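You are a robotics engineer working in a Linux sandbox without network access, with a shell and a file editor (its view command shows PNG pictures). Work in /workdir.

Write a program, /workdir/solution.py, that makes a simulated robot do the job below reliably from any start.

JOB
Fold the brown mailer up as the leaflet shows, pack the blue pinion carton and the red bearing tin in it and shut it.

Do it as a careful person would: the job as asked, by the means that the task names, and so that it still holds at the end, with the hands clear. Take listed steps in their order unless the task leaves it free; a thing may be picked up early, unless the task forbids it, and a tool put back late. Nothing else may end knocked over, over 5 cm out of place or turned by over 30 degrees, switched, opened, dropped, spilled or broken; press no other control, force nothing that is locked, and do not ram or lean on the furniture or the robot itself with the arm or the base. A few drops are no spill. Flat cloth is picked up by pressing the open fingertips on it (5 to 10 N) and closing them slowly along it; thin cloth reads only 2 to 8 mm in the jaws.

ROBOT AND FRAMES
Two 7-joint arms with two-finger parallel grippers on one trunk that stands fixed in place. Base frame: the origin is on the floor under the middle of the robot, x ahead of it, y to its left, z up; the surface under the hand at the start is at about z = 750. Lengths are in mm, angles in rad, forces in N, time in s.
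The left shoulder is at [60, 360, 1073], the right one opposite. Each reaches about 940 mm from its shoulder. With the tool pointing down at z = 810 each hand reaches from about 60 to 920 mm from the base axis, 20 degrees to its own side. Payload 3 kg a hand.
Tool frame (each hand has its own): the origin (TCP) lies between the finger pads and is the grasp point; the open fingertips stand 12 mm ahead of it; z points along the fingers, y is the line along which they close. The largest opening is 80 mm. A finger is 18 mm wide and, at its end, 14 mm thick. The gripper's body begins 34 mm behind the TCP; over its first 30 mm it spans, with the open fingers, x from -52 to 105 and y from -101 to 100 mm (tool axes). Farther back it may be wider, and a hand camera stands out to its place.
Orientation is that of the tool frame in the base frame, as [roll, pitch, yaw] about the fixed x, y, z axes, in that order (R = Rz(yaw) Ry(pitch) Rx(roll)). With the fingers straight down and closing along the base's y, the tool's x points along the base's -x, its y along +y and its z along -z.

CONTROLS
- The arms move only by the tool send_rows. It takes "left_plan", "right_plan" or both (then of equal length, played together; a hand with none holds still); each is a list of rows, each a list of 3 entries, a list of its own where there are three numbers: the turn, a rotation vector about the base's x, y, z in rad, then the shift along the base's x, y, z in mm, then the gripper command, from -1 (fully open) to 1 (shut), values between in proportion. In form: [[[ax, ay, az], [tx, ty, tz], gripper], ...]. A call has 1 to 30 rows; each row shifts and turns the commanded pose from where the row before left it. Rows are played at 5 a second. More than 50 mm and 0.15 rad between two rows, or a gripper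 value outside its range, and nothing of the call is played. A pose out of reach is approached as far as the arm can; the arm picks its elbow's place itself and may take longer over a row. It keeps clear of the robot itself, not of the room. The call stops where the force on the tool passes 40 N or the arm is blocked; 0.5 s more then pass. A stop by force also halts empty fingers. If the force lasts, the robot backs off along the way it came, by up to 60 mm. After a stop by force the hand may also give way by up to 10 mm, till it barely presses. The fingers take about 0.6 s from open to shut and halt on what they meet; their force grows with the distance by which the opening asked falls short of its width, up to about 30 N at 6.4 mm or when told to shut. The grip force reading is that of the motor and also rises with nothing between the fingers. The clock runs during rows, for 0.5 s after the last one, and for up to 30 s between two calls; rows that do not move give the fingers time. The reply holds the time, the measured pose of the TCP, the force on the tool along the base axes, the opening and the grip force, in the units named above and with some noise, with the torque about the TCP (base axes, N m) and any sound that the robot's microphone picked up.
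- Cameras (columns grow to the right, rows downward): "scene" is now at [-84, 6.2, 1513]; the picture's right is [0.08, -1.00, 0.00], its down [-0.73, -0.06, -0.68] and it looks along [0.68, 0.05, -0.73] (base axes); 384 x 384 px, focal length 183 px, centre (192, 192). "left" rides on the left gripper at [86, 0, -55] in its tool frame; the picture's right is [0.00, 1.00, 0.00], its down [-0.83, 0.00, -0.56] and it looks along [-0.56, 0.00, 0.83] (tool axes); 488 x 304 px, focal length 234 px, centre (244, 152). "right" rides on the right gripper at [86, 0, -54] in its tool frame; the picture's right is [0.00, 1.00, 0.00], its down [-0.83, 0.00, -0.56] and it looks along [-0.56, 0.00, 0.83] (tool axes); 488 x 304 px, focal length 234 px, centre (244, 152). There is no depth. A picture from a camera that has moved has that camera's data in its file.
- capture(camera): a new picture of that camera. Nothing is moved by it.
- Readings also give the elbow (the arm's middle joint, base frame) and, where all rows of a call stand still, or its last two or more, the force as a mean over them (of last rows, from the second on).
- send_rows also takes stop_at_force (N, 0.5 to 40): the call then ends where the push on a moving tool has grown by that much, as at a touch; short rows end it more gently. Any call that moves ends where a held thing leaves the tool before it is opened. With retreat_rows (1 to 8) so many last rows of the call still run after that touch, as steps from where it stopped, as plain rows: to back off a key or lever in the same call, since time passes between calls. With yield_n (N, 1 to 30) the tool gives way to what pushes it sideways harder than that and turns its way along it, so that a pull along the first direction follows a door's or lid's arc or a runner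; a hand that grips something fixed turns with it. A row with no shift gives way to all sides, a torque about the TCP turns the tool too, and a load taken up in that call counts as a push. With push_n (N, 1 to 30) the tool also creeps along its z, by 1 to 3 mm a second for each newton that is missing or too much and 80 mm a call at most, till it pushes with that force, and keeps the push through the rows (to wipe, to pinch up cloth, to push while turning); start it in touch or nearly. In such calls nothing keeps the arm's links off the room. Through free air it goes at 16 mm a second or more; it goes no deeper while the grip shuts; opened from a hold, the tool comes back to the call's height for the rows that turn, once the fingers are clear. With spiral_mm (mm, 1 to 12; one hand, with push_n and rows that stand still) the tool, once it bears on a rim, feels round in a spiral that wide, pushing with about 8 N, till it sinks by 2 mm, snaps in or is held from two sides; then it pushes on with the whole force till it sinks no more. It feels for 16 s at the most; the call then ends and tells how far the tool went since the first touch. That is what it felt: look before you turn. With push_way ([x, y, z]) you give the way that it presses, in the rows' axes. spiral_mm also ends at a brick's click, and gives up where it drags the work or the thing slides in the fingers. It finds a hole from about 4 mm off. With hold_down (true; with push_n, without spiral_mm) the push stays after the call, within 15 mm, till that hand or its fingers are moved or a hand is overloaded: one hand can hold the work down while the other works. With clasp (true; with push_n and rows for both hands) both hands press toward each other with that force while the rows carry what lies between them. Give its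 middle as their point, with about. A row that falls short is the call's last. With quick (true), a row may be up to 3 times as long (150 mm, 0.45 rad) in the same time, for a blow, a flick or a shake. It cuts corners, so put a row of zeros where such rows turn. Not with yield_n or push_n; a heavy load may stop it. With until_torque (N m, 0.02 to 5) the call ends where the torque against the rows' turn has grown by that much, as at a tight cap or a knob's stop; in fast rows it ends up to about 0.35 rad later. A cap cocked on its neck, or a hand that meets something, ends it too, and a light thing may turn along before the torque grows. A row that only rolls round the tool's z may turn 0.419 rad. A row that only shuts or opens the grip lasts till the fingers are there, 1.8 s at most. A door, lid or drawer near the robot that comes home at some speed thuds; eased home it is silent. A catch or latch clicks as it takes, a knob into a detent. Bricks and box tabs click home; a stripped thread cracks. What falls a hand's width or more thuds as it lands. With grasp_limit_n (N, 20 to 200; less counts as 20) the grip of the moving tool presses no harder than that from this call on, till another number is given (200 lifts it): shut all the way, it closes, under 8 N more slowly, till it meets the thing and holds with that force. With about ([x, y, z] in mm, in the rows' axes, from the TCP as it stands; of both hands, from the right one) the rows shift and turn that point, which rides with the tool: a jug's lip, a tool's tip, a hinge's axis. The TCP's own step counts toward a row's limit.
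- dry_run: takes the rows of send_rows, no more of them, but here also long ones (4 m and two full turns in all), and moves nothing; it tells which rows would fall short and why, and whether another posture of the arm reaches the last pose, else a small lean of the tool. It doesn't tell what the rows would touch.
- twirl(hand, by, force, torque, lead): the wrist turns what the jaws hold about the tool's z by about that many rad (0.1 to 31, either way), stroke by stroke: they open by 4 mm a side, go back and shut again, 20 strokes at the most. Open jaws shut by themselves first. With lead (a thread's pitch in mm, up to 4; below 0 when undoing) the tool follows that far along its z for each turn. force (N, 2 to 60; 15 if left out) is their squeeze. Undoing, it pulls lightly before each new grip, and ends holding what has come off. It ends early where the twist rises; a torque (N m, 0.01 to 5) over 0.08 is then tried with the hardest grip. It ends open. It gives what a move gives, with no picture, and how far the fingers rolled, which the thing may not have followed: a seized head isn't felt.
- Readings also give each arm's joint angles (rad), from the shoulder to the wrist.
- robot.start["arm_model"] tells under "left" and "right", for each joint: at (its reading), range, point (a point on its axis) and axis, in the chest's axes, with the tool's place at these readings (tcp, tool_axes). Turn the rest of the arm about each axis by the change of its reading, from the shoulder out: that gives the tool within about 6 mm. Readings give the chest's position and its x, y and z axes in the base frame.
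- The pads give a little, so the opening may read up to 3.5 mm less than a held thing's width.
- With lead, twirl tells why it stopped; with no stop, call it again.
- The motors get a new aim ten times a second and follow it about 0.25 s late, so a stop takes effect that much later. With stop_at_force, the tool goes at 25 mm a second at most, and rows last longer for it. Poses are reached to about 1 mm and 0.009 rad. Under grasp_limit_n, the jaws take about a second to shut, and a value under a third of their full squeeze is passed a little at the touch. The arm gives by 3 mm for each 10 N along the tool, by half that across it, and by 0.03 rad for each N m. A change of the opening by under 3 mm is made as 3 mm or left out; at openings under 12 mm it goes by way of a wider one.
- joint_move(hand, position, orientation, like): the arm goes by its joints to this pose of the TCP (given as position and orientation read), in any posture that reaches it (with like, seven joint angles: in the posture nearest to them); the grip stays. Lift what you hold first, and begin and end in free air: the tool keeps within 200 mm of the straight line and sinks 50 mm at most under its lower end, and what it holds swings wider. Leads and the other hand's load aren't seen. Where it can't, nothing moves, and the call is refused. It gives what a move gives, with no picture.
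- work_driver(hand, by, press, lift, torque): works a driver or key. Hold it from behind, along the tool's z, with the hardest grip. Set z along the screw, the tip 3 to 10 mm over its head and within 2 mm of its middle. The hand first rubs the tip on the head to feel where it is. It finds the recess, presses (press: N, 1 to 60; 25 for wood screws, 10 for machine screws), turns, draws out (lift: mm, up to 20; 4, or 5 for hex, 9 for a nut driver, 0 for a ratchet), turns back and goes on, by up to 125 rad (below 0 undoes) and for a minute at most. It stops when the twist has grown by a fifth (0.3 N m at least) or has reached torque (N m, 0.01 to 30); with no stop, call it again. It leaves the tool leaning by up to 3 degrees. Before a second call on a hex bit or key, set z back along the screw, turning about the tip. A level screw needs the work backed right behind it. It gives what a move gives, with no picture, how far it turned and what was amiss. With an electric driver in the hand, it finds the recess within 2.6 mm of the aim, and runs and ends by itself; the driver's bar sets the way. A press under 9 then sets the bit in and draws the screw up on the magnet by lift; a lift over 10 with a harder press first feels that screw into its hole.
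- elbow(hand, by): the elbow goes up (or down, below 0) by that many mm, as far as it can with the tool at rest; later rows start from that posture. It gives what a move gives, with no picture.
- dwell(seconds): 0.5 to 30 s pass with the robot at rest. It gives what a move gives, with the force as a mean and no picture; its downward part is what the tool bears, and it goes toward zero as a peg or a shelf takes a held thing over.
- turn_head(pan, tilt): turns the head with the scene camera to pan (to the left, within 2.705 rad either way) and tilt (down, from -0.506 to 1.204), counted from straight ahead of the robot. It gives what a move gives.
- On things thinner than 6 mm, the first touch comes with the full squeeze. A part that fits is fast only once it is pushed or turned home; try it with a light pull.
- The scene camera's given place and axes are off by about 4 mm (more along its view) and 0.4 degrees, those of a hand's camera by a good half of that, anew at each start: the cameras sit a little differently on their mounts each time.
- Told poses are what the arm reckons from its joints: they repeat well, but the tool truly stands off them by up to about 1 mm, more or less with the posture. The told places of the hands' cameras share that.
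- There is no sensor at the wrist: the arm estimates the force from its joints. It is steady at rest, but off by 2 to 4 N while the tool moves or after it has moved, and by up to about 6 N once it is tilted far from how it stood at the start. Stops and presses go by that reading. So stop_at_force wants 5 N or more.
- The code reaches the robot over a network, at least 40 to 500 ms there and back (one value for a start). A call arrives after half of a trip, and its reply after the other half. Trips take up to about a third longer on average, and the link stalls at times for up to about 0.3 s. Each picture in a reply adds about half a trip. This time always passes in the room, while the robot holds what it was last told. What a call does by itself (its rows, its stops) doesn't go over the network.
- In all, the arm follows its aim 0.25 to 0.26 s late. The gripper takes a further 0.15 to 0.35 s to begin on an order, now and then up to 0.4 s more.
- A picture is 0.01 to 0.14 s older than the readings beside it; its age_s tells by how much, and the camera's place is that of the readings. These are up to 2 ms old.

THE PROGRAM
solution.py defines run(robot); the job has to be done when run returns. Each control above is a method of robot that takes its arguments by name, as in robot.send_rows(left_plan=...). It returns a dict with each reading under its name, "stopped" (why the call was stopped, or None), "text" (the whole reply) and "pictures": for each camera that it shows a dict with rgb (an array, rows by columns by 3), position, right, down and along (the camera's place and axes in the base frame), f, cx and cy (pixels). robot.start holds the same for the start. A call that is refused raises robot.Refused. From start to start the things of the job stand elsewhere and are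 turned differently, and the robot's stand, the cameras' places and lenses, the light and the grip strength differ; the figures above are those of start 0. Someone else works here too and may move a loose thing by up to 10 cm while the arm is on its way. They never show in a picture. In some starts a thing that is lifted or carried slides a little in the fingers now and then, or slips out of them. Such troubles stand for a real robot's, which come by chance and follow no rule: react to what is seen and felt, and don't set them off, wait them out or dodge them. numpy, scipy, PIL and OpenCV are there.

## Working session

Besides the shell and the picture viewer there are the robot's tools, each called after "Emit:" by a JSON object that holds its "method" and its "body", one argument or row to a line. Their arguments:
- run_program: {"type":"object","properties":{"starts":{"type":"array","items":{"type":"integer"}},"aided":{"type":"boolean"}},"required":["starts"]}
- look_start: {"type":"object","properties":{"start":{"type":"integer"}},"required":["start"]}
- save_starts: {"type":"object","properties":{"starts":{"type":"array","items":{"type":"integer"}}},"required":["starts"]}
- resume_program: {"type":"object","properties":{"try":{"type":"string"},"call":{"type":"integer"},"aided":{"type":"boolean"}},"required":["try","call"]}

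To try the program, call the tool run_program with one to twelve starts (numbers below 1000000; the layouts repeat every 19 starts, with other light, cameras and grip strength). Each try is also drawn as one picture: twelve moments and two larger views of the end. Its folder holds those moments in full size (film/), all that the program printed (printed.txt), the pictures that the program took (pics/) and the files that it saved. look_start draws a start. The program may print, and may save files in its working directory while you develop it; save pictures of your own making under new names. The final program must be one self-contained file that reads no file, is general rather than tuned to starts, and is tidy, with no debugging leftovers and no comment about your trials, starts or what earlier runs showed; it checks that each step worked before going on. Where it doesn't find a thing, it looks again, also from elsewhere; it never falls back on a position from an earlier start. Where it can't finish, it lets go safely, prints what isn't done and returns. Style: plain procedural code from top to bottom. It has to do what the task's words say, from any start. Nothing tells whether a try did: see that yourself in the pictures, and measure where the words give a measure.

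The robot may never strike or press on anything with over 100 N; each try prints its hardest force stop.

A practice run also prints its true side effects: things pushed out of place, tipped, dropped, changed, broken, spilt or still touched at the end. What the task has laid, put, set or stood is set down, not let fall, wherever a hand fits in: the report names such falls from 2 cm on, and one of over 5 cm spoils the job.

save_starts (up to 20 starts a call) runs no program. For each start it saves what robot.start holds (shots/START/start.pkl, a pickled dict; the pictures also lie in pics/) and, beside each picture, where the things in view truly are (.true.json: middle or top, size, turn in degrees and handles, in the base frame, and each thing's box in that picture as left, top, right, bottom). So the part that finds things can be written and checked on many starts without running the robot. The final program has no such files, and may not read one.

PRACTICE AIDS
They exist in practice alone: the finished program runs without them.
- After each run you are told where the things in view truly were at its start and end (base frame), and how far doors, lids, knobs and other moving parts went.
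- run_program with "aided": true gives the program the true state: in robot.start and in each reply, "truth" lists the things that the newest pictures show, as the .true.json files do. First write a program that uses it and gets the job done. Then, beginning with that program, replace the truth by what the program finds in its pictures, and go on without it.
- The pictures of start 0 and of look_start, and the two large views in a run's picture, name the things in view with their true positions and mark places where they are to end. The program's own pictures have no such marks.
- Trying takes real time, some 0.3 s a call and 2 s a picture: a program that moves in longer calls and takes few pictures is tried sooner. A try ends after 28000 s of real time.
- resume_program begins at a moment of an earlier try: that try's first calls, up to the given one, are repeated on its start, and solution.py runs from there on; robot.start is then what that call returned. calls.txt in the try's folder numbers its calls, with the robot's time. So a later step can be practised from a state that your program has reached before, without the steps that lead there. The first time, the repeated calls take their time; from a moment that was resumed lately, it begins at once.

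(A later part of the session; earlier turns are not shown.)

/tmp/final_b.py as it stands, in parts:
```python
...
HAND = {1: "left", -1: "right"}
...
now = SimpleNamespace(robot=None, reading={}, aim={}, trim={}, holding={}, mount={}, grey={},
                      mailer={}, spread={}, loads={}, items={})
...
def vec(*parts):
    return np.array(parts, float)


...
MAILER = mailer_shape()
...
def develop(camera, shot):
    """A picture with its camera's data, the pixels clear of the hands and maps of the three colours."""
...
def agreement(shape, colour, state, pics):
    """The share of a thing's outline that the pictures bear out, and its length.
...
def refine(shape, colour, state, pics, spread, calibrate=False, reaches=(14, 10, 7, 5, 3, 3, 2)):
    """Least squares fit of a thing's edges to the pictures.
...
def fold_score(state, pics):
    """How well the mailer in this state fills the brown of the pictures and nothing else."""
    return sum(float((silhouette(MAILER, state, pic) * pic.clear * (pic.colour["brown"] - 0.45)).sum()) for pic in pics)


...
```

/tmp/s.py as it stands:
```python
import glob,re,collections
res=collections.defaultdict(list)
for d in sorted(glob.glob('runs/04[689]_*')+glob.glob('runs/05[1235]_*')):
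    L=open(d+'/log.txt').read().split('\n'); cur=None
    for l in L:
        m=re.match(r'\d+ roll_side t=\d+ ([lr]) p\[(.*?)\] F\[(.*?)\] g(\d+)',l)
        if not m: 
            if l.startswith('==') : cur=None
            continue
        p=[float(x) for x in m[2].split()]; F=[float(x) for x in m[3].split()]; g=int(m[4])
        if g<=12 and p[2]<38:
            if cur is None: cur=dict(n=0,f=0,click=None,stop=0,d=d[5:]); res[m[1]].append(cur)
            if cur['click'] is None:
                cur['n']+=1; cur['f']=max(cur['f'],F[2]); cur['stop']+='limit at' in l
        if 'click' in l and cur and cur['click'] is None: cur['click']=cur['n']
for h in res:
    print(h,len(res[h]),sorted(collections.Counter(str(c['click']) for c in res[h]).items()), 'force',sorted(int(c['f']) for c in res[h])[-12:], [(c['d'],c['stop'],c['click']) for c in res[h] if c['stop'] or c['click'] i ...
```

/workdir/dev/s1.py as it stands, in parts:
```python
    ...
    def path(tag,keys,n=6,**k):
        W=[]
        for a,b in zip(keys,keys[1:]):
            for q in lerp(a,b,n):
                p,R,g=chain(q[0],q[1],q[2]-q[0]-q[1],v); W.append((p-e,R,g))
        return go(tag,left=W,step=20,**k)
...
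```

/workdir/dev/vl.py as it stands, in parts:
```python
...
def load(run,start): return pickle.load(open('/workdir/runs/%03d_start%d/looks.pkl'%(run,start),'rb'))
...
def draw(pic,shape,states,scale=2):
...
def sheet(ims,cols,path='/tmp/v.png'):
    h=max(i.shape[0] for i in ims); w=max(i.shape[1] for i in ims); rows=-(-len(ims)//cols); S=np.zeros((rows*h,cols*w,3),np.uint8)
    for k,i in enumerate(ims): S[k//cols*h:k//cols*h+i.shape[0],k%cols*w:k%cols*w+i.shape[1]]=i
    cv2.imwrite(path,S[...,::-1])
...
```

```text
truly, parts that move: brown mailer left inner wall turns from 90 (shut) to 0 (open) degrees: -0 at the start, -0 to 154.2 on the way, 87.6 at the end; brown mailer left wall top turns from 90 (shut) to 0 (open) degrees: -0 at the start, -0 to 94.1 on the way, 91.7 at the end; brown mailer left outer wall turns from 90 (shut) to 0 (open) degrees: -0 at the start, -0.1 to 90.5 on the way, 89.6 at the end; brown mailer left back ear turns from 90 (shut) to 0 (open) degrees: 0 at the start, 0 to 157.9 on the way, 89.5 at the end; brown mailer left front ear turns from 90 (shut) to 0 (open) degrees: -0 at the start, -0 to 151 on the way, 89.4 at the end; brown mailer left lid wing turns from 90 (shut) to 0 (open) degrees: 0 at the start, -1.4 to 159.3 on the way, 92.5 at the end; brown mailer right lid wing turns from 90 (shut) to 0 (open) degrees: 0 at the start, -6.4 to 164 on the way, 94.8 at the end; brown mailer back wall turns from 90 (shut) to 0 (open) degrees: -0 at the start, -0 to 132.1 on the way, 91.1 at the end
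The mailer is folded, packed and shut.

start 1025: the program ran to its end; ended at 941 s after 464 calls; force stops 1, the hardest at 40 N; side effects: none; picture: runs/059_start1025/film.png
truly, at the start (base frame, mm): brown mailer middle [423.0, 59.0, 751.0], turned -79.0 degrees; blue pinion carton middle [590.0, 242.0, 759.0], turned 0.0 degrees; brown mailer inside top [427.0, 59.0, 753.0], turned -79.0 degrees; red bearing tin middle [617.0, -259.0, 758.0], turned -68.0 degrees; yellow club t-shirt middle [561.0, 412.0, 802.0], its own corners (two of the hem, then the upper outer ends) [[681.0, 433.0, 805.0], [678.0, 368.0, 800.0], [591.0, 341.0, 801.0], [595.0, 484.0, 803.0]], the middle of its top edge [686.0, 412.0, 799.0], 27% lying open; brown mailer right inner wall middle [457.0, -119.0, 751.0], turned to -0.0 degrees (shut 90.0, open 0.0); folded yellow club t-shirt middle [579.0, 411.0, 760.0], turned -91.0 degrees; brown mailer right wall top middle [451.0, -87.0, 751.0], turned to -0.0 degrees (shut 90.0, open 0.0); brown mailer left lid wing middle [566.0, 181.0, 751.0], turned to 0.0 degrees (shut 90.0, open 0.0); brown mailer right outer wall middle [444.0, -53.0, 751.0], turned to -0.0 degrees (shut 90.0, open 0.0); brown mailer right back ear middle [521.0, -27.0, 751.0], turned to 0.0 degrees (shut 90.0, open 0.0); brown mailer left back ear middle [484.0, 174.0, 751.0], turned to 0.0 degrees (shut 90.0, open 0.0); brown mailer right front ear middle [363.0, -57.0, 751.0], turned to -0.0 degrees (shut 90.0, open 0.0); instruction sheet middle [435.0, -450.0, 750.0], its own corners [[323.0, -387.0, 750.0], [338.0, -535.0, 750.0], [547.0, -513.0, 750.0], [532.0, -366.0, 750.0]], 100% lying open; brown mailer left inner wall middle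 [390.0, 236.0, 751.0], turned to -0.0 degrees (shut 90.0, open 0.0); brown mailer right lid wing middle [600.0, -4.0, 751.0], turned to 0.0 degrees (shut 90.0, open 0.0)
truly, at the end (base frame, mm): brown mailer left wall top middle [473.0, 31.0, 812.0], turned to 91.7 degrees (shut 90.0, open 0.0); brown mailer right wall top middle [475.0, -129.0, 812.0], turned to 91.9 degrees (shut 90.0, open 0.0); brown mailer left lid wing middle [474.0, 23.0, 788.0], turned to 90.4 degrees (shut 90.0, open 0.0); brown mailer left outer wall middle [473.0, 35.0, 782.0], turned to 89.6 degrees (shut 90.0, open 0.0); brown mailer right outer wall middle [475.0, -132.0, 782.0], turned to 89.6 degrees (shut 90.0, open 0.0); brown mailer right lid wing middle [476.0, -120.0, 788.0], turned to 92.4 degrees (shut 90.0, open 0.0); brown mailer left inner wall middle [473.0, 27.0, 783.0], turned to 87.7 degrees (shut 90.0, open 0.0); brown mailer right inner wall middle [475.0, -125.0, 783.0], turned to 87.5 degrees (shut 90.0, open 0.0); brown mailer lid middle [474.0, -49.0, 810.0], turned to 91.5 degrees (shut 90.0, open 0.0); brown mailer back wall middle [525.0, -48.0, 782.0], turned to 91.1 degrees (shut 90.0, open 0.0); brown mailer front wall middle [422.0, -50.0, 782.0], turned to 89.2 degrees (shut 90.0, open 0.0); instruction sheet middle [435.0, -450.0, 750.0], its own corners [[323.0, -387.0, 750.0], [338.0, -535.0, 750.0], [547.0, -513.0, 750.0], [532.0, -366.0, 750.0]], 100% lying open; yellow club t-shirt middle [561.0, 412.0, 802.0], its own corners (two of the hem, then the upper outer ends) [[681.0, 433.0, 805.0], [678.0, 368.0, 800.0], [591.0, 341.0, 801.0], [595.0, 484.0, 803.0]], the middle of its top edge [686.0, 412.0, 799.0], 27% lying open; folded yellow club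 t-shirt middle [579.0, 411.0, 760.0], turned -91.0 degrees; parts scale middle [715.0, -550.0, 759.0], turned -90.0 degrees
truly, parts that move: brown mailer right inner wall turns from 90 (shut) to 0 (open) degrees: -0 at the start, -0 to 154.3 on the way, 87.5 at the end; brown mailer right wall top turns from 90 (shut) to 0 (open) degrees: -0 at the start, -0 to 94.1 on the way, 91.9 at the end; brown mailer left lid wing turns from 90 (shut) to 0 (open) degrees: 0 at the start, -1.3 to 157.3 on the way, 90.4 at the end; brown mailer right outer wall turns from 90 (shut) to 0 (open) degrees: -0 at the start, -0 to 90.5 on the way, 89.6 at the end; brown mailer right back ear turns from 90 (shut) to 0 (open) degrees: 0 at the start, 0 to 156.8 on the way, 89.5 at the end; brown mailer left back ear turns from 90 (shut) to 0 (open) degrees: 0 at the start, 0 to 158.9 on the way, 89.5 at the end; brown mailer right front ear turns from 90 (shut) to 0 (open) degrees: -0 at the start, -0 to 150.5 on the way, 89.4 at the end; brown mailer left inner wall turns from 90 (shut) to 0 (open) degrees: -0 at the start, -0 to 154.1 on the way, 87.7 at the end
The mailer is folded, packed and shut.

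start 1026: the program ran to its end; ended at 928 s after 494 calls; force stops 1, the hardest at 40 N; side effects: none; picture: runs/059_start1026/film.png
truly, at the start (base frame, mm): brown mailer middle [379.0, -49.0, 751.0], turned -110.0 degrees; blue pinion carton middle [514.0, 220.0, 759.0], turned 17.0 degrees; brown mailer inside top [383.0, -50.0, 753.0], turned -110.0 degrees; red bearing tin middle [555.0, -276.0, 758.0], turned -87.0 degrees; yellow club t-shirt middle [511.0, 412.0, 802.0], its own corners (two of the hem, then the upper outer ends) [[631.0, 433.0, 805.0], [628.0, 368.0, 800.0], [541.0, 341.0, 801.0], [545.0, 484.0, 803.0]], the middle of its top edge [636.0, 412.0, 799.0], 27% lying open; brown mailer right lid wing middle [499.0, -193.0, 751.0], turned to 0.0 degrees (shut 90.0, open 0.0); brown mailer left inner wall middle [441.0, 121.0, 751.0], turned to -0.0 degrees (shut 90.0, open 0.0); brown mailer right back ear middle [420.0, -173.0, 751.0], turned to 0.0 degrees (shut 90.0, open 0.0); folded yellow club t-shirt middle [531.0, 419.0, 781.0], turned -89.0 degrees; brown mailer left wall top middle [429.0, 90.0, 751.0], turned to -0.0 degrees (shut 90.0, open 0.0); folded yellow club t-shirt middle [529.0, 411.0, 760.0], turned -91.0 degrees; brown mailer lid middle [532.0, -104.0, 751.0], turned to -0.0 degrees (shut 90.0, open 0.0); brown mailer right inner wall middle [317.0, -219.0, 751.0], turned to -0.0 degrees (shut 90.0, open 0.0); brown mailer left outer wall middle [418.0, 58.0, 751.0], turned to -0.0 degrees (shut 90.0, open 0.0); brown mailer right outer wall middle [340.0, -156.0, 751.0], turned to -0.0 degrees (shut 90.0, open 0.0); brown mailer left back ear middle [490.0, 20.0, 751.0], turned to 0.0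 degrees (shut 90.0, open 0.0)
truly, at the end (base frame, mm): brown mailer right wall top middle [470.0, -144.0, 812.0], turned to 91.6 degrees (shut 90.0, open 0.0); brown mailer left wall top middle [465.0, 16.0, 812.0], turned to 91.9 degrees (shut 90.0, open 0.0); brown mailer right outer wall middle [470.0, -147.0, 782.0], turned to 89.5 degrees (shut 90.0, open 0.0); brown mailer right lid wing middle [471.0, -135.0, 788.0], turned to 92.4 degrees (shut 90.0, open 0.0); brown mailer left outer wall middle [465.0, 20.0, 782.0], turned to 89.6 degrees (shut 90.0, open 0.0); brown mailer left lid wing middle [466.0, 7.0, 788.0], turned to 91.7 degrees (shut 90.0, open 0.0); brown mailer right inner wall middle [470.0, -140.0, 783.0], turned to 87.7 degrees (shut 90.0, open 0.0); brown mailer left inner wall middle [465.0, 12.0, 783.0], turned to 87.5 degrees (shut 90.0, open 0.0); brown mailer lid middle [468.0, -64.0, 810.0], turned to 91.5 degrees (shut 90.0, open 0.0); brown mailer back wall middle [518.0, -62.0, 782.0], turned to 91.1 degrees (shut 90.0, open 0.0); brown mailer front wall middle [415.0, -66.0, 782.0], turned to 89.3 degrees (shut 90.0, open 0.0); instruction sheet middle [385.0, -450.0, 750.0], its own corners [[273.0, -387.0, 750.0], [288.0, -535.0, 750.0], [497.0, -513.0, 750.0], [482.0, -366.0, 750.0]], 100% lying open; yellow club t-shirt middle [511.0, 412.0, 802.0], its own corners (two of the hem, then the upper outer ends) [[631.0, 433.0, 805.0], [628.0, 368.0, 800.0], [541.0, 341.0, 801.0], [545.0, 484.0, 803.0]], the middle of its top edge [636.0, 412.0, 799.0], 27% lying open; folded yellow club t-shirt middle [529.0, 411.0, 760.0], turned -91.0 degrees; parts scale middle [665.0, -550.0, 759.0], turned -90.0 degrees
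truly, parts that move: brown mailer right lid wing turns from 90 (shut) to 0 (open) degrees: 0 at the start, -5.8 to 161.1 on the way, 92.4 at the end; brown mailer left inner wall turns from 90 (shut) to 0 (open) degrees: -0 at the start, -0 to 154.3 on the way, 87.5 at the end; brown mailer right back ear turns from 90 (shut) to 0 (open) degrees: 0 at the start, 0 to 156.3 on the way, 89.5 at the end; brown mailer left wall top turns from 90 (shut) to 0 (open) degrees: -0 at the start, -0 to 94.5 on the way, 91.9 at the end; brown mailer lid turns from 90 (shut) to 0 (open) degrees: -0 at the start, -83.2 to 91.5 on the way, 91.5 at the end; brown mailer right inner wall turns from 90 (shut) to 0 (open) degrees: -0 at the start, -0.5 to 154.3 on the way, 87.7 at the end; brown mailer left outer wall turns from 90 (shut) to 0 (open) degrees: -0 at the start, -0.1 to 90.5 on the way, 89.6 at the end; brown mailer right outer wall turns from 90 (shut) to 0 (open) degrees: -0 at the start, -0 to 90.5 on the way, 89.5 at the end
The mailer is folded, packed and shut.

start 1027: the program ran to its end; ended at 1165 s after 583 calls; force stops 2, the hardest at 40 N; side effects: none; picture: runs/059_start1027/film.png
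truly, at the start (base frame, mm): brown mailer middle [529.0, 60.0, 751.0], turned -96.0 degrees; blue pinion carton middle [690.0, 264.0, 759.0], turned 13.0 degrees; brown mailer inside top [533.0, 60.0, 753.0], turned -96.0 degrees; red bearing tin middle [605.0, -180.0, 758.0], turned -111.0 degrees; brown mailer right inner wall middle [509.0, -119.0, 751.0], turned to -0.0 degrees (shut 90.0, open 0.0); brown mailer right wall top middle [513.0, -87.0, 751.0], turned to -0.0 degrees (shut 90.0, open 0.0); yellow club t-shirt middle [611.0, 462.0, 802.0], its own corners (two of the hem, then the upper outer ends) [[731.0, 483.0, 805.0], [728.0, 418.0, 800.0], [641.0, 391.0, 801.0], [645.0, 534.0, 803.0]], the middle of its top edge [736.0, 462.0, 799.0], 27% lying open; brown mailer right outer wall middle [517.0, -53.0, 751.0], turned to -0.0 degrees (shut 90.0, open 0.0); brown mailer left inner wall middle [550.0, 240.0, 751.0], turned to -0.0 degrees (shut 90.0, open 0.0); brown mailer right back ear middle [598.0, -51.0, 751.0], turned to 0.0 degrees (shut 90.0, open 0.0); brown mailer left wall top middle [546.0, 207.0, 751.0], turned to -0.0 degrees (shut 90.0, open 0.0); folded yellow club t-shirt middle [631.0, 469.0, 781.0], turned -89.0 degrees; brown mailer right front ear middle [438.0, -32.0, 751.0], turned to -0.0 degrees (shut 90.0, open 0.0); brown mailer left back ear middle [621.0, 153.0, 751.0], turned to 0.0 degrees (shut 90.0, open 0.0); brown mailer left outer wall middle [542.0, 174.0, 751.0], turned to -0.0 degrees (shut 90.0, open 0.0); folded yellow club t-shirt middle [629.0, 461.0, 760.0], turned -91.0 degrees
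truly, at the end (base frame, mm): brown mailer left wall top middle [502.0, 86.0, 812.0], turned to 91.3 degrees (shut 90.0, open 0.0); brown mailer right wall top middle [507.0, -74.0, 812.0], turned to 92.1 degrees (shut 90.0, open 0.0); brown mailer left outer wall middle [502.0, 89.0, 782.0], turned to 89.5 degrees (shut 90.0, open 0.0); brown mailer right outer wall middle [507.0, -78.0, 782.0], turned to 89.6 degrees (shut 90.0, open 0.0); brown mailer left lid wing middle [504.0, 77.0, 788.0], turned to 93.0 degrees (shut 90.0, open 0.0); brown mailer right lid wing middle [508.0, -65.0, 788.0], turned to 94.0 degrees (shut 90.0, open 0.0); brown mailer left inner wall middle [502.0, 82.0, 783.0], turned to 88.0 degrees (shut 90.0, open 0.0); brown mailer right inner wall middle [506.0, -71.0, 783.0], turned to 87.2 degrees (shut 90.0, open 0.0); brown mailer lid middle [505.0, 6.0, 810.0], turned to 91.5 degrees (shut 90.0, open 0.0); brown mailer back wall middle [555.0, 7.0, 782.0], turned to 91.1 degrees (shut 90.0, open 0.0); brown mailer front wall middle [453.0, 4.0, 782.0], turned to 89.3 degrees (shut 90.0, open 0.0); instruction sheet middle [485.0, -400.0, 750.0], its own corners [[373.0, -337.0, 750.0], [388.0, -485.0, 750.0], [597.0, -463.0, 750.0], [582.0, -316.0, 750.0]], 100% lying open; yellow club t-shirt middle [611.0, 462.0, 802.0], its own corners (two of the hem, then the upper outer ends) [[731.0, 483.0, 805.0], [728.0, 418.0, 800.0], [641.0, 391.0, 801.0], [645.0, 534.0, 803.0]], the middle of its top edge [736.0, 462.0, 799.0], 27% lying open; folded yellow club t-shirt middle [629.0, 461.0, 760.0], turned -91.0 degrees
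truly, parts that move: brown mailer right inner wall turns from 90 (shut) to 0 (open) degrees: -0 at the start, -0 to 154.2 on the way, 87.2 at the end; brown mailer right wall top turns from 90 (shut) to 0 (open) degrees: -0 at the start, -0.3 to 93 on the way, 92.1 at the end; brown mailer right outer wall turns from 90 (shut) to 0 (open) degrees: -0 at the start, -0.2 to 90.5 on the way, 89.6 at the end; brown mailer left inner wall turns from 90 (shut) to 0 (open) degrees: -0 at the start, -0 to 154.3 on the way, 88 at the end; brown mailer right back ear turns from 90 (shut) to 0 (open) degrees: 0 at the start, 0 to 156.4 on the way, 89.4 at the end; brown mailer left wall top turns from 90 (shut) to 0 (open) degrees: -0 at the start, -0 to 94.1 on the way, 91.3 at the end; brown mailer right front ear turns from 90 (shut) to 0 (open) degrees: -0 at the start, -0 to 152.1 on the way, 89.4 at the end; brown mailer left back ear turns from 90 (shut) to 0 (open) degrees: 0 at the start, 0 to 158 on the way, 89.4 at the end
Trouble: the right inner wall would not come up off the table.
The mailer is folded, packed and shut.

start 1028: the program ran to its end; ended at 1097 s after 585 calls; force stops 1, the hardest at 40 N; side effects: none; picture: runs/059_start1028/film.png
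truly, at the start (base frame, mm): brown mailer middle [555.0, 49.0, 751.0], turned -86.0 degrees; blue pinion carton middle [656.0, 228.0, 759.0], turned -6.0 degrees; brown mailer inside top [559.0, 50.0, 753.0], turned -86.0 degrees; red bearing tin middle [680.0, -259.0, 758.0], turned -115.0 degrees; brown mailer left inner wall middle [543.0, 230.0, 751.0], turned to -0.0 degrees (shut 90.0, open 0.0); brown mailer left wall top middle [545.0, 197.0, 751.0], turned to -0.0 degrees (shut 90.0, open 0.0); yellow club t-shirt middle [611.0, 412.0, 802.0], its own corners (two of the hem, then the upper outer ends) [[731.0, 433.0, 805.0], [728.0, 368.0, 800.0], [641.0, 342.0, 801.0], [645.0, 484.0, 803.0]], the middle of its top edge [736.0, 412.0, 799.0], 27% lying open; brown mailer left outer wall middle [547.0, 163.0, 751.0], turned to -0.0 degrees (shut 90.0, open 0.0); brown mailer left back ear middle [629.0, 157.0, 751.0], turned to 0.0 degrees (shut 90.0, open 0.0); brown mailer right inner wall middle [567.0, -131.0, 751.0], turned to -0.0 degrees (shut 90.0, open 0.0); folded yellow club t-shirt middle [631.0, 419.0, 781.0], turned -89.0 degrees; brown mailer right wall top middle [565.0, -98.0, 751.0], turned to -0.0 degrees (shut 90.0, open 0.0); brown mailer left front ear middle [468.0, 146.0, 751.0], turned to -0.0 degrees (shut 90.0, open 0.0); folded yellow club t-shirt middle [629.0, 411.0, 760.0], turned -91.0 degrees; brown mailer left lid wing middle [711.0, 154.0, 751.0], turned to 0.0 degrees (shut 90.0, open 0.0); brown mailer right outer wall middle [563.0, -64.0, 751.0], turned to -0.0 degrees (shut 90.0, open 0.0)
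truly, at the end (base frame, mm): brown mailer left wall top middle [506.0, 23.0, 812.0], turned to 91.3 degrees (shut 90.0, open 0.0); brown mailer right wall top middle [512.0, -137.0, 812.0], turned to 91.8 degrees (shut 90.0, open 0.0); brown mailer left outer wall middle [506.0, 26.0, 782.0], turned to 89.6 degrees (shut 90.0, open 0.0); brown mailer left lid wing middle [508.0, 14.0, 788.0], turned to 92.7 degrees (shut 90.0, open 0.0); brown mailer right outer wall middle [512.0, -141.0, 782.0], turned to 89.6 degrees (shut 90.0, open 0.0); brown mailer right lid wing middle [513.0, -127.0, 788.0], turned to 95.3 degrees (shut 90.0, open 0.0); brown mailer left inner wall middle [506.0, 19.0, 783.0], turned to 88.0 degrees (shut 90.0, open 0.0); brown mailer right inner wall middle [512.0, -134.0, 783.0], turned to 87.5 degrees (shut 90.0, open 0.0); brown mailer lid middle [509.0, -57.0, 810.0], turned to 91.4 degrees (shut 90.0, open 0.0); brown mailer back wall middle [560.0, -55.0, 782.0], turned to 91.2 degrees (shut 90.0, open 0.0); brown mailer front wall middle [457.0, -59.0, 782.0], turned to 89.2 degrees (shut 90.0, open 0.0); instruction sheet middle [485.0, -450.0, 750.0], its own corners [[373.0, -387.0, 750.0], [388.0, -535.0, 750.0], [597.0, -513.0, 750.0], [582.0, -365.0, 750.0]], 100% lying open; yellow club t-shirt middle [611.0, 412.0, 802.0], its own corners (two of the hem, then the upper outer ends) [[731.0, 433.0, 805.0], [728.0, 368.0, 800.0], [641.0, 342.0, 801.0], [645.0, 484.0, 803.0]], the middle of its top edge [736.0, 412.0, 799.0], 27% lying open; folded yellow club t-shirt middle [629.0, 411.0, 760.0], turned -91.0 degrees; parts scale middle [765.0, -550.0, 759.0], turned -90.0 degrees
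truly, parts that move: brown mailer left inner wall turns from 90 (shut) to 0 (open) degrees: -0 at the start, -0 to 154.2 on the way, 88 at the end; brown mailer left wall top turns from 90 (shut) to 0 (open) degrees: -0 at the start, -0 to 94.1 on the way, 91.3 at the end; brown mailer left outer wall turns from 90 (shut) to 0 (open) degrees: -0 at the start, -0 to 90.5 on the way, 89.6 at the end; brown mailer left back ear turns from 90 (shut) to 0 (open) degrees: 0 at the start, 0 to 159.5 on the way, 89.4 at the end; brown mailer right inner wall turns from 90 (shut) to 0 (open) degrees: -0 at the start, -0 to 154.3 on the way, 87.5 at the end; brown mailer right wall top turns from 90 (shut) to 0 (open) degrees: -0 at the start, -0.2 to 92.9 on the way, 91.8 at the end; brown mailer left front ear turns from 90 (shut) to 0 (open) degrees: -0 at the start, -0 to 152.3 on the way, 89.4 at the end; brown mailer left lid wing turns from 90 (shut) to 0 (open) degrees: 0 at the start, -1.5 to 160.4 on the way, 92.7 at the end
Trouble: the right inner wall would not come up off the table.
The mailer is folded, packed and shut.
```

```bash
cd /workdir; python3 dev/sheet.py 059; for s in 1027 1028; do echo == $s; awk '$1>=262 && $1<=400 {printf "%s:%s:%s ", $1,$2,substr($4,1,1)}' runs/059_start$s/calls.txt; echo; ls runs/059_start$s/pics | grep png | awk -F_ '$1>=290 && $1<=470' | tr '\n' ' '; echo; done
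```

```text
== 1027
262:550.3:s 263:551.9:j 264:553.8:s 265:554.2:c 266:559.2:j 267:560.8:s 268:561.2:c 269:563.1:s 270:566.2:s 271:567.6:s 272:569.4:j 273:569.8:c 274:570.4:c 275:572.6:s 276:574.3:s 277:576.3:s 278:577.6:s 279:579.3:s 280:580.4:s 281:582.0:s 282:585.2:s 283:587.2:s 284:587.6:c 285:589.4:s 286:590.8:s 287:592.9:s 288:594.2:s 289:595.9:s 290:596.9:s 291:598.0:s 292:599.7:s 293:602.8:s 294:604.9:s 295:605.2:c 296:607.0:s 297:608.5:s 298:610.5:s 299:611.8:s 300:613.1:s 301:614.4:s 302:615.6:s 303:617.3:s 304:618.5:s 305:619.6:s 306:621.3:s 307:624.4:s 308:626.5:s 309:626.8:c 310:628.7:s 311:630.1:s 312:632.1:s 313:633.4:s 314:635.1:s 315:636.3:s 316:637.4:s 317:639.1:s 318:642.1:s 319:644.2:s 320:644.5:c 321:646.3:s 322:647.7:s 323:649.7:s 324:651.0:s 325:652.3:s 326:653.9:s 327:655.4:s 328:656.6:s 329:658.3:s 330:661.3:s 331:663.4:s 332:663.7:c 333:665.5:s 334:666.9:s 335:668.9:s 336:670.3:s 337:671.9:s 338:673.2:s 339:674.5:s 340:676.1:s 341:679.2:s 342:681.3:s 343:681.6:c 344:683.5:s 345:686.2:s 346:688.5:s 347:690.4:s 348:692.1:s 349:694.0:s 350:695.6:s 351:698.6:j 352:700.5:s 353:702.3:j 354:704.1:s 355:704.5:c 356:705.0:c 357:709.0:j 358:710.6:s 359:710.9:c 360:712.9:s 361:716.1:s 362:717.6:s 363:720.1:j 364:720.5:c 365:721.2:c 366:723.4:s 367:725.1:s 368:727.2:s 369:728.5:s 370:730.4:s 371:731.6:s 372:732.7:s 373:734.5:s 374:736.0:s 375:739.0:s 376:741.1:s 377:741.5:c 378:743.5:s 379:744.9:s 380:746.9:s 381:748.2:s 382:749.5:s 383:751.1:s 384:752.2:s 385:753.3:s 386:755.0:s 387:758.1:s 388:760.2:s 389:760.5:c 390:762.5:s 391:764.0:s 392:766.1:s 393:767.4:s 394:769.0:s 395:770.3:s 396:771.3:s 397:773.0:s 398:776.1:s 399:778.2:s 400:778.6:c 
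308_right.png 311_right.png 316_right.png 317_right.png 328_right.png 339_right.png 354_right.png 366_right.png 378_right.png 390_right.png 402_left.png 403_right.png 407_right.png 412_right.png 413_right.png 425_right.png 438_right.png 449_right.png 456_right.png 468_right.png 
== 1028
262:490.5:s 263:492.1:s 264:493.9:s 265:496.3:s 266:498.1:s 267:499.7:s 268:501.1:s 269:502.4:s 270:503.7:s 271:505.3:s 272:508.8:j 273:510.4:s 274:512.1:s 275:516.5:s 276:519.2:s 277:520.8:s 278:524.5:s 279:525.9:s 280:527.8:s 281:529.2:s 282:531.0:s 283:532.8:s 284:534.8:s 285:537.0:s 286:538.6:s 287:540.1:s 288:542.3:s 289:544.3:s 290:547.3:s 291:549.5:s 292:551.5:s 293:552.9:s 294:554.5:s 295:555.9:s 296:557.3:j 297:558.9:s 298:559.2:c 299:559.7:c 300:562.5:s 301:566.6:j 302:568.5:s 303:568.8:c 304:569.5:c 305:572.7:s 306:575.5:s 307:576.9:s 308:578.4:j 309:578.7:c 310:579.3:c 311:580.9:s 312:582.5:s 313:584.5:s 314:585.9:s 315:587.1:s 316:588.2:s 317:589.8:s 318:590.9:s 319:592.5:s 320:595.5:s 321:597.5:s 322:597.8:c 323:599.5:s 324:600.8:s 325:602.6:s 326:604.0:s 327:605.6:s 328:606.8:s 329:608.4:s 330:611.4:s 331:613.5:s 332:613.9:c 333:615.5:s 334:617.0:s 335:618.9:s 336:620.3:s 337:622.0:s 338:623.1:s 339:624.1:s 340:625.7:s 341:628.7:s 342:630.9:s 343:631.2:c 344:632.9:s 345:634.3:s 346:636.3:s 347:637.7:s 348:638.9:s 349:640.1:s 350:641.9:s 351:643.1:s 352:644.1:s 353:645.7:s 354:648.7:s 355:650.7:s 356:651.0:c 357:652.7:s 358:654.2:s 359:656.2:s 360:657.6:s 361:658.9:s 362:660.0:s 363:661.2:s 364:663.0:s 365:664.2:s 366:665.5:s 367:666.7:s 368:669.7:s 369:671.7:s 370:672.0:c 371:673.8:s 372:675.1:s 373:677.1:s 374:678.6:s 375:680.3:s 376:681.3:s 377:682.3:s 378:683.9:s 379:686.9:s 380:688.9:s 381:689.2:c 382:690.9:s 383:693.5:s 384:695.7:s 385:697.5:s 386:699.1:s 387:700.1:s 388:701.9:s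 389:703.5:s 390:706.1:j 391:707.9:s 392:709.4:j 393:711.0:s 394:711.3:c 395:711.7:c 396:715.0:j 397:716.6:s 398:716.9:c 399:718.7:s 400:722.5:s 
294_left.png 301_right.png 302_left.png 342_right.png 343_scene.png 347_right.png 348_scene.png 353_right.png 354_right.png 366_right.png 377_right.png 388_right.png 402_right.png 417_right.png 428_right.png 442_left.png 443_right.png 446_right.png 451_right.png 452_right.png 460_right.png 
```

View /workdir/m.png

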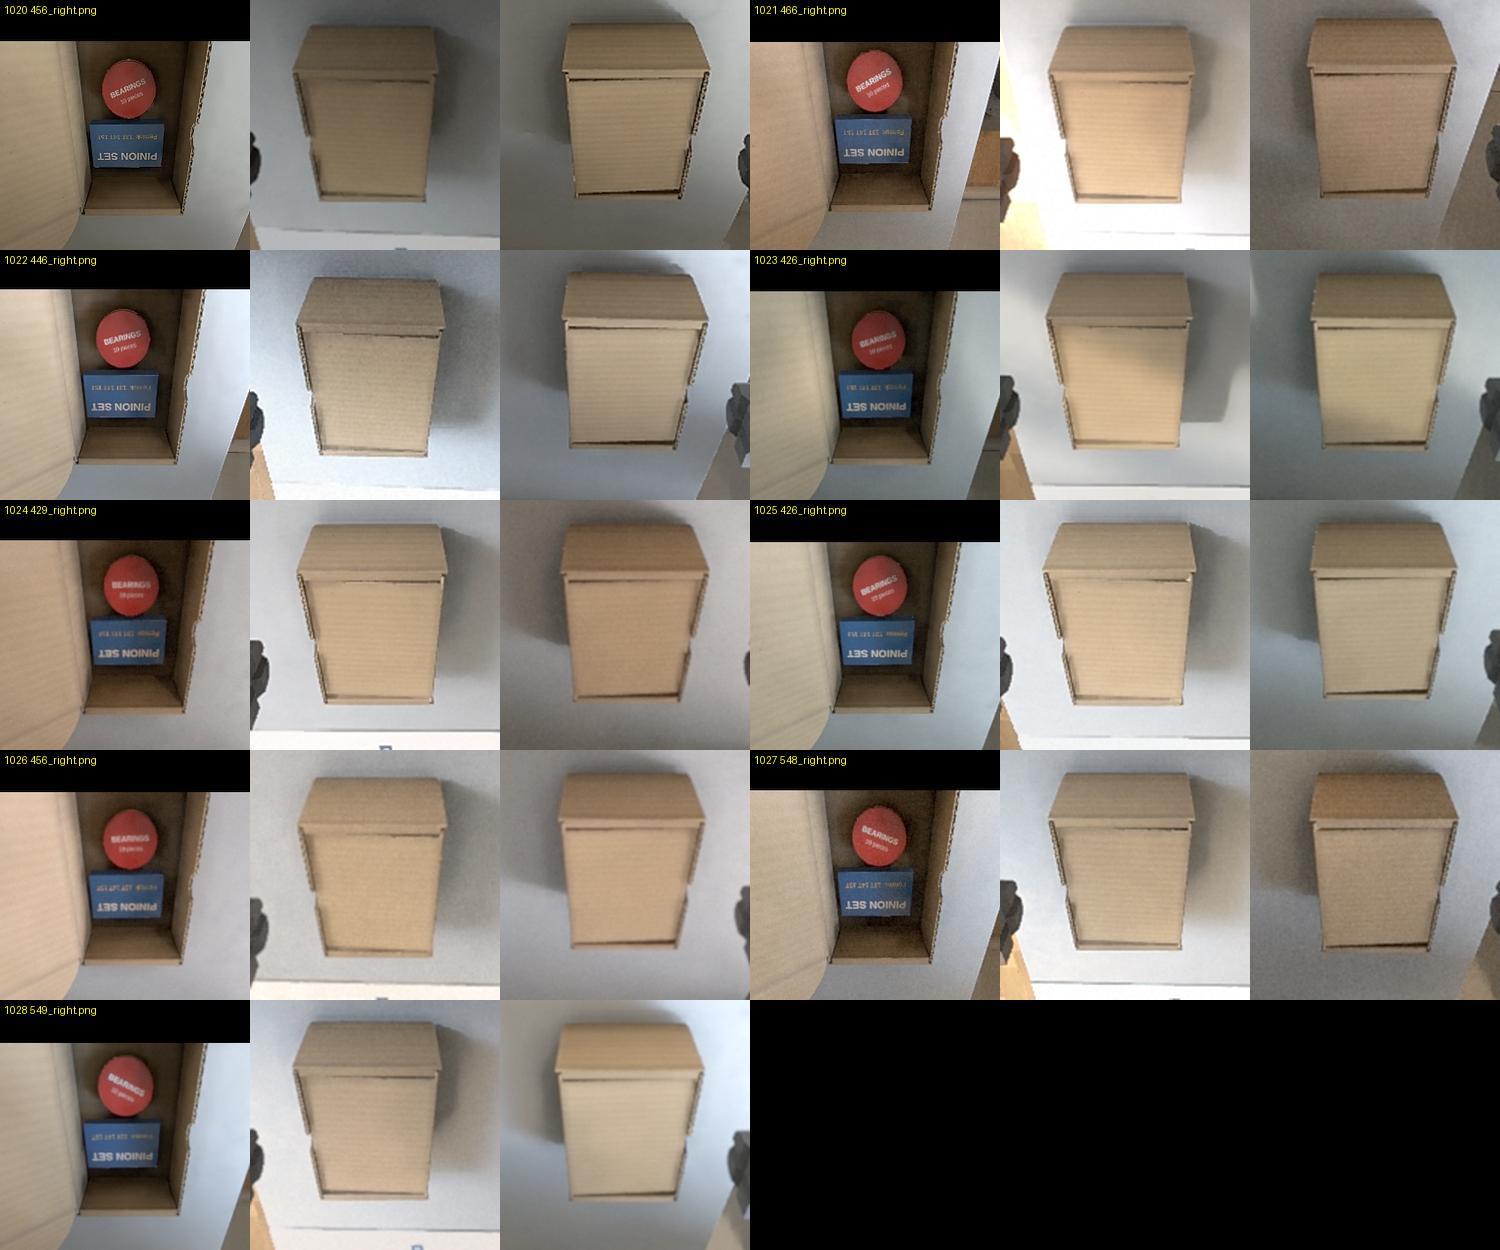

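```bash
cd /workdir; python3 -c "
from PIL import Image,ImageDraw
n=[('1027',k) for k in ['316','328','339','390','425','438','449','456']]+[('1028',k) for k in ['353','366','428','460']]
W=Image.new('RGB',(488*3,304*4))
for i,(s,k) in enumerate(n):
    W.paste(Image.open('runs/059_start%s/pics/%s_right.png'%(s,k)).convert('RGB'),(488*(i%3),304*(i//3))); ImageDraw.Draw(W).text((488*(i%3)+4,304*(i//3)+4),s+' '+k,fill='yellow')
W.save('m2.png')"; for f in 316 328 339 390 425 438 449 456; do cat runs/059_start1027/pics/${f}_right.json | cut -c1-130; echo; done; grep -c "" /dev/null; echo; grep -H "GLANCE" runs/05[1-7]_*/log.txt | sed 's/runs\///; s/\/log.txt:[0-9]*//' | awk '{k=$1" "$3" "$4; if ($3=="front"||$3=="tuck") k=$1" "$3; c[k]++} END {for (k in c) if (c[k]>1) print k, c[k]}' | sort
```

```text
{"position": [472.8, -286.8, 913.6], "right": [-1.0, 0.0026, 0.0007], "down": [0.0025, 0.8268, 0.5626], "along": [0.0009, 0.5626, 

{"position": [474.3, -297.9, 846.9], "right": [-1.0, -0.0012, -0.0016], "down": [-0.0018, 0.8258, 0.564], "along": [0.0007, 0.564,

{"position": [473.4, -297.6, 847.2], "right": [-1.0, 0.0007, -0.0018], "down": [-0.0005, 0.8263, 0.5632], "along": [0.0018, 0.5632

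{"position": [474.0, -297.7, 847.7], "right": [-1.0, 0.0019, -0.0011], "down": [0.0008, 0.8259, 0.5639], "along": [0.002, 0.5639, 

{"position": [474.2, -296.5, 847.2], "right": [-1.0, 0.002, 0.0015], "down": [0.0025, 0.8264, 0.5632], "along": [-0.0002, 0.5632, 

{"position": [473.3, -297.0, 848.8], "right": [-1.0, -0.0011, -0.0048], "down": [-0.0036, 0.8279, 0.5608], "along": [0.0033, 0.560

{"position": [473.0, -297.2, 847.6], "right": [-1.0, 0.0012, -0.0032], "down": [-0.0008, 0.8251, 0.5649], "along": [0.0032, 0.5649

{"position": [472.9, -267.3, 955.3], "right": [-1.0, -0.0021, -0.001], "down": [-0.0023, 0.8266, 0.5627], "along": [-0.0003, 0.562

0

051_start110 left inner 2
051_start110 tuck 2
051_start111 tuck 2
051_start112 front 2
051_start112 tuck 2
051_start113 tuck 2
051_start114 tuck 2
051_start115 front 2
051_start115 tuck 2
051_start116 right inner 2
051_start116 tuck 2
051_start117 front 2
051_start117 tuck 2
052_start118 tuck 2
052_start119 tuck 2
052_start120 tuck 2
052_start121 tuck 2
052_start122 tuck 2
052_start123 tuck 2
052_start124 tuck 2
052_start125 tuck 2
053_start122 tuck 2
053_start126 front 2
053_start126 tuck 2
053_start127 left inner 2
053_start127 tuck 2
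053_start128 tuck 2
053_start129 left inner 2
053_start129 tuck 2
053_start130 left inner 2
053_start130 tuck 2
053_start131 tuck 2
053_start132 left inner 2
053_start132 tuck 2
055_start133 left inner 2
055_start133 tuck 2
055_start134 left inner 2
055_start134 tuck 3
055_start135 left inner 2
055_start135 tuck 2
055_start136 left inner 2
055_start136 tuck 2
055_start137 tuck 2
055_start138 tuck 2
055_start139 tuck 2
055_start140 tuck 2
057_start1008 left inner 2
057_start1008 tuck 2
057_start141 tuck 2
```

View /workdir/m2.png

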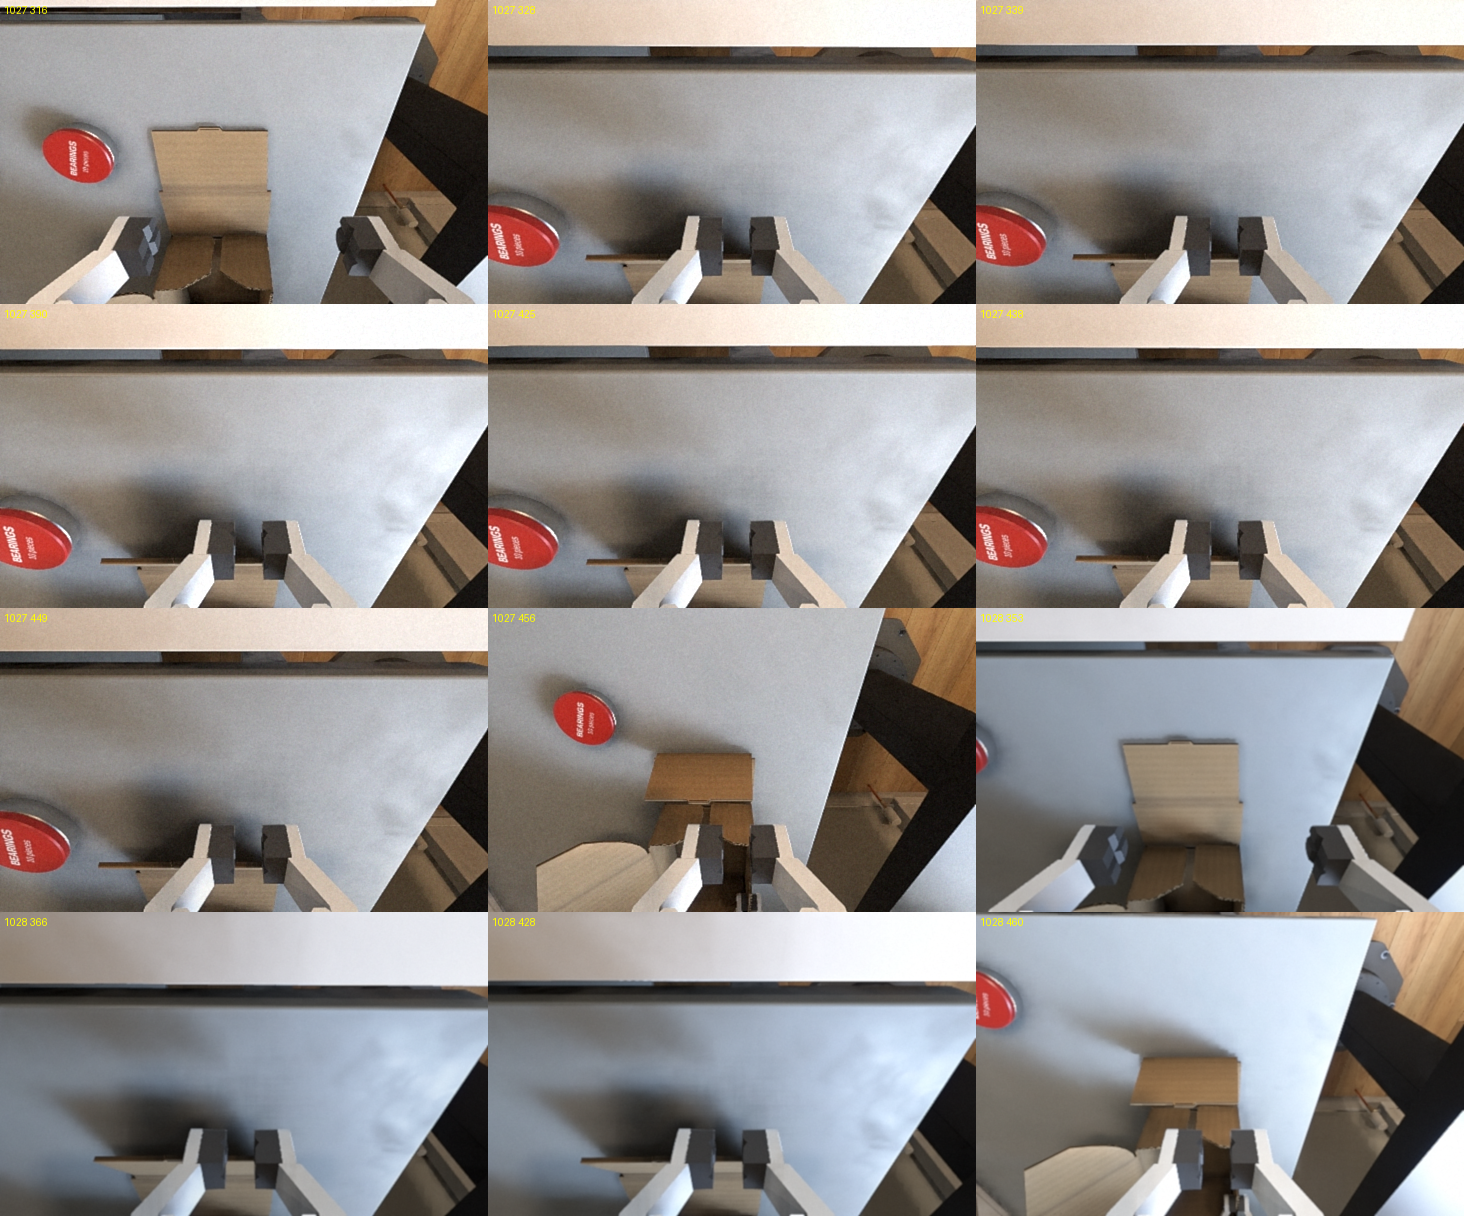

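```bash
cd /workdir; ls dev; cat dev/vl.py; ls runs/*/looks.pkl | wc -l; nproc; free -g | head -2
```

```text
arm.py
cl.sh
e1.py
e10.py
e11.py
e12.py
e13.py
e14.py
e15.py
e16.py
e17.py
e18.py
e19.py
e2.py
e20.py
e3.py
e4.py
e5.py
e6.py
e7.py
e8.py
e9.py
geo.py
jshift.py
l.sh
l2.sh
lay.py
lib.py
lost.py
lost2.py
mk.sh
mock.py
model.py
mont.py
poses.json
s1.py
s2.py
s3.py
seat.py
sheet.py
sum.sh
tl.sh
vl.py
"""offline vision helpers: load looks, draw overlays"""
import pickle,sys,os,numpy as np,cv2
os.chdir('/workdir')
exec(''.join(open('/workdir/src/%s.py'%n).read() for n in('a_head','b_move','c_see','d_steps')))
np.set_printoptions(precision=2,suppress=True,linewidth=220)
def load(run,start): return pickle.load(open('/workdir/runs/%03d_start%d/looks.pkl'%(run,start),'rb'))
def pics_of(lk):
    now.mailer=dict(lk['before']); now.mount=dict(lk['mount']); now.grey=dict(lk['grey']); now.spread=dict(lk.get('spread',{})); out=[]
    for cam,shot,rd in lk['shots']:
        if not rd:
            rd={h+k:v for h in HAND.values() for k,v in(('_position',[0,0,0]),('_orientation',[0,0,0]),('_finger_gap',12))}
        now.reading=dict(rd); out.append(develop(cam,shot))
    return out
def draw(pic,shape,states,scale=2):
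    im=cv2.resize(pic.rgb,None,fx=scale,fy=scale,interpolation=cv2.INTER_CUBIC).copy()
    m=cv2.resize(pic.clear,None,fx=scale,fy=scale)<.5; im[m]=(im[m]*.75+np.array([0,0,50])).astype(np.uint8)
    for st,col in zip(states,[(0,255,0),(255,0,255),(255,255,0)]):
        if st is None: continue
        l=outline(shape,st,pic)
        for p,f in zip(l.pixels,l.free):
            if abs(p).max()<3000: cv2.circle(im,tuple(np.int32((p+.5)*scale*8-4)),8 if f else 4,col,-1,cv2.LINE_AA,3)
    return im
def sheet(ims,cols,path='/tmp/v.png'):
    h=max(i.shape[0] for i in ims); w=max(i.shape[1] for i in ims); rows=-(-len(ims)//cols); S=np.zeros((rows*h,cols*w,3),np.uint8)
    for k,i in enumerate(ims): S[k//cols*h:k//cols*h+i.shape[0],k%cols*w:k%cols*w+i.shape[1]]=i
    cv2.imwrite(path,S[...,::-1])
if __name__=='__main__':
    ims=[]; scale=float(os.environ.get('S',1.5))
    for a in sys.argv[1:]:
        run,start,n=map(int,a.split(':'))
        for lk in load(run,start):
            if lk['n']==n and lk['who'] not in('survey',):
                for pic in pics_of(lk)[:int(os.environ.get('K',2))]:
                    ims.append(draw(pic,MAILER,[lk['true'],lk['est']],scale) if lk['who']!='item' else draw(pic,{1:CARTON,-1:TIN}[lk["side"]].shape,[lk['est']],scale))
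    sheet(ims,int(os.environ.get('C',2)))
77
2
               total        used        free      shared  buff/cache   available
Mem:               3           0           3           0           0           3
```

```bash
cd /workdir; cat > dev/g1.py <<'PY'
import sys,json; sys.path[:0]=['/workdir/dev']
from vl import *
from PIL import Image
def shot(run,s,name):
    f='runs/%03d_start%d/pics/%s'%(run,s,name); j=json.load(open(f+'.json')); j['rgb']=np.array(Image.open(f+'.png').convert('RGB')); return j
def dev(run,s,name,gap):
    cam=name.split('_')[1]; sh=shot(run,s,name)
    A=np.array([sh['right'],sh['down'],sh['along']]).T; B=np.array([[0,1,0],[-.829,0,-.559],[-.559,0,.829]]).T
    R=A@B.T; p=np.array(sh['position'])-R@vec(86,0,-54)
    now.reading={h+k:v for h in HAND.values() for k,v in(('_position',[0,0,0]),('_orientation',[0,0,0]),('_finger_gap',12))}
    now.reading.update({cam+'_position':p,cam+'_orientation':Rotation.from_matrix(R).as_euler('xyz'),cam+'_finger_gap':gap})
    return develop(cam,sh)
def setup(s,first,x,y):
    now.mount={c:np.zeros(7) for c in('left','right','scene')}; now.grey={}; now.spread={}
    now.mailer={**dict.fromkeys(MAILER,0),'x':x,'y':y,'yaw':0,'front':89,'back':89,'lid':-47,'tuck':21,**{h+' '+e:89 for h in('left','right') for e in('front ear','back ear')},'left outer wall':90,'left wall top':90,'left inner wall':90}
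    p=dev(59,s,first,80); now.mailer=refine(MAILER,'brown',now.mailer,[p],{'x':5,'y':5,'yaw':3}); return p
if __name__=='__main__':
  ims=[]
  for s,first,x,y,gl in((1027,'316_right',501,14,['328_right','425_right','449_right']),(1028,'353_right',505,-52,['366_right','428_right'])):
    p=setup(s,first,x,y); print(s,now.mailer['x'],now.mailer['y'],now.mailer['yaw'],now.grey)
    for g in gl[:2]:
        pic=dev(59,s,g,12); panel='right inner wall'
        fits=[refine(MAILER,'brown',{**now.mailer,panel:a},[pic],{'x':1.5,'y':1.5,'yaw':.4,panel:5},reaches=(10,7,5,3)) for a in range(0,49,8)]
        print(g,now.grey,[(round(f[panel]),round(fold_score(f,[pic])),round(agreement(MAILER,'brown',f,[pic])[0],2)) for f in fits])
        ims+=[draw(pic,MAILER,[fits[0],fits[4]],1),np.uint8(np.dstack([pic.colour['brown']*255]*3)),np.uint8(np.dstack([np.clip((pic.light-3)*100,0,255)]*3))]
  sheet(ims,3,'/workdir/m2.png')
PY
python3 dev/g1.py
```

```text
1027 501.5948782448013 13.982444357382832 -0.3101531728762974 {'right': array([-0.01, -0.01], dtype=float32)}
328_right {'right': array([-0.01, -0.01], dtype=float32)} [(0, 47, np.float64(0.12)), (9, 250, np.float64(0.25)), (15, 231, np.float64(0.38)), (30, 211, np.float64(0.3)), (30, 212, np.float64(0.25)), (40, -222, np.float64(0.0)), (49, -134, np.float64(0.0))]
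425_right {'right': array([-0.01, -0.01], dtype=float32)} [(0, 18, np.float64(0.04)), (9, 265, np.float64(0.23)), (15, 233, np.float64(0.35)), (30, 204, np.float64(0.3)), (31, 205, np.float64(0.55)), (40, -209, np.float64(0.0)), (49, -143, np.float64(0.0))]
1028 507.85756839593654 -45.78203172165331 0.20099590947932877 {'right': array([-0.15, -0.01], dtype=float32)}
366_right {'right': array([-0.15, -0.01], dtype=float32)} [(0, 237, np.float64(0.08)), (11, 391, np.float64(0.4)), (24, 367, np.float64(0.92)), (24, 373, np.float64(0.96)), (32, -35, np.float64(0.1)), (40, -239, np.float64(0.0)), (48, -150, np.float64(0.0))]
428_right {'right': array([-0.15, -0.01], dtype=float32)} [(0, 177, np.float64(0.11)), (11, 362, np.float64(0.33)), (19, 281, np.float64(0.32)), (26, 348, np.float64(0.95)), (26, 347, np.float64(1.0)), (40, -237, np.float64(0.0)), (48, -142, np.float64(0.0))]
```

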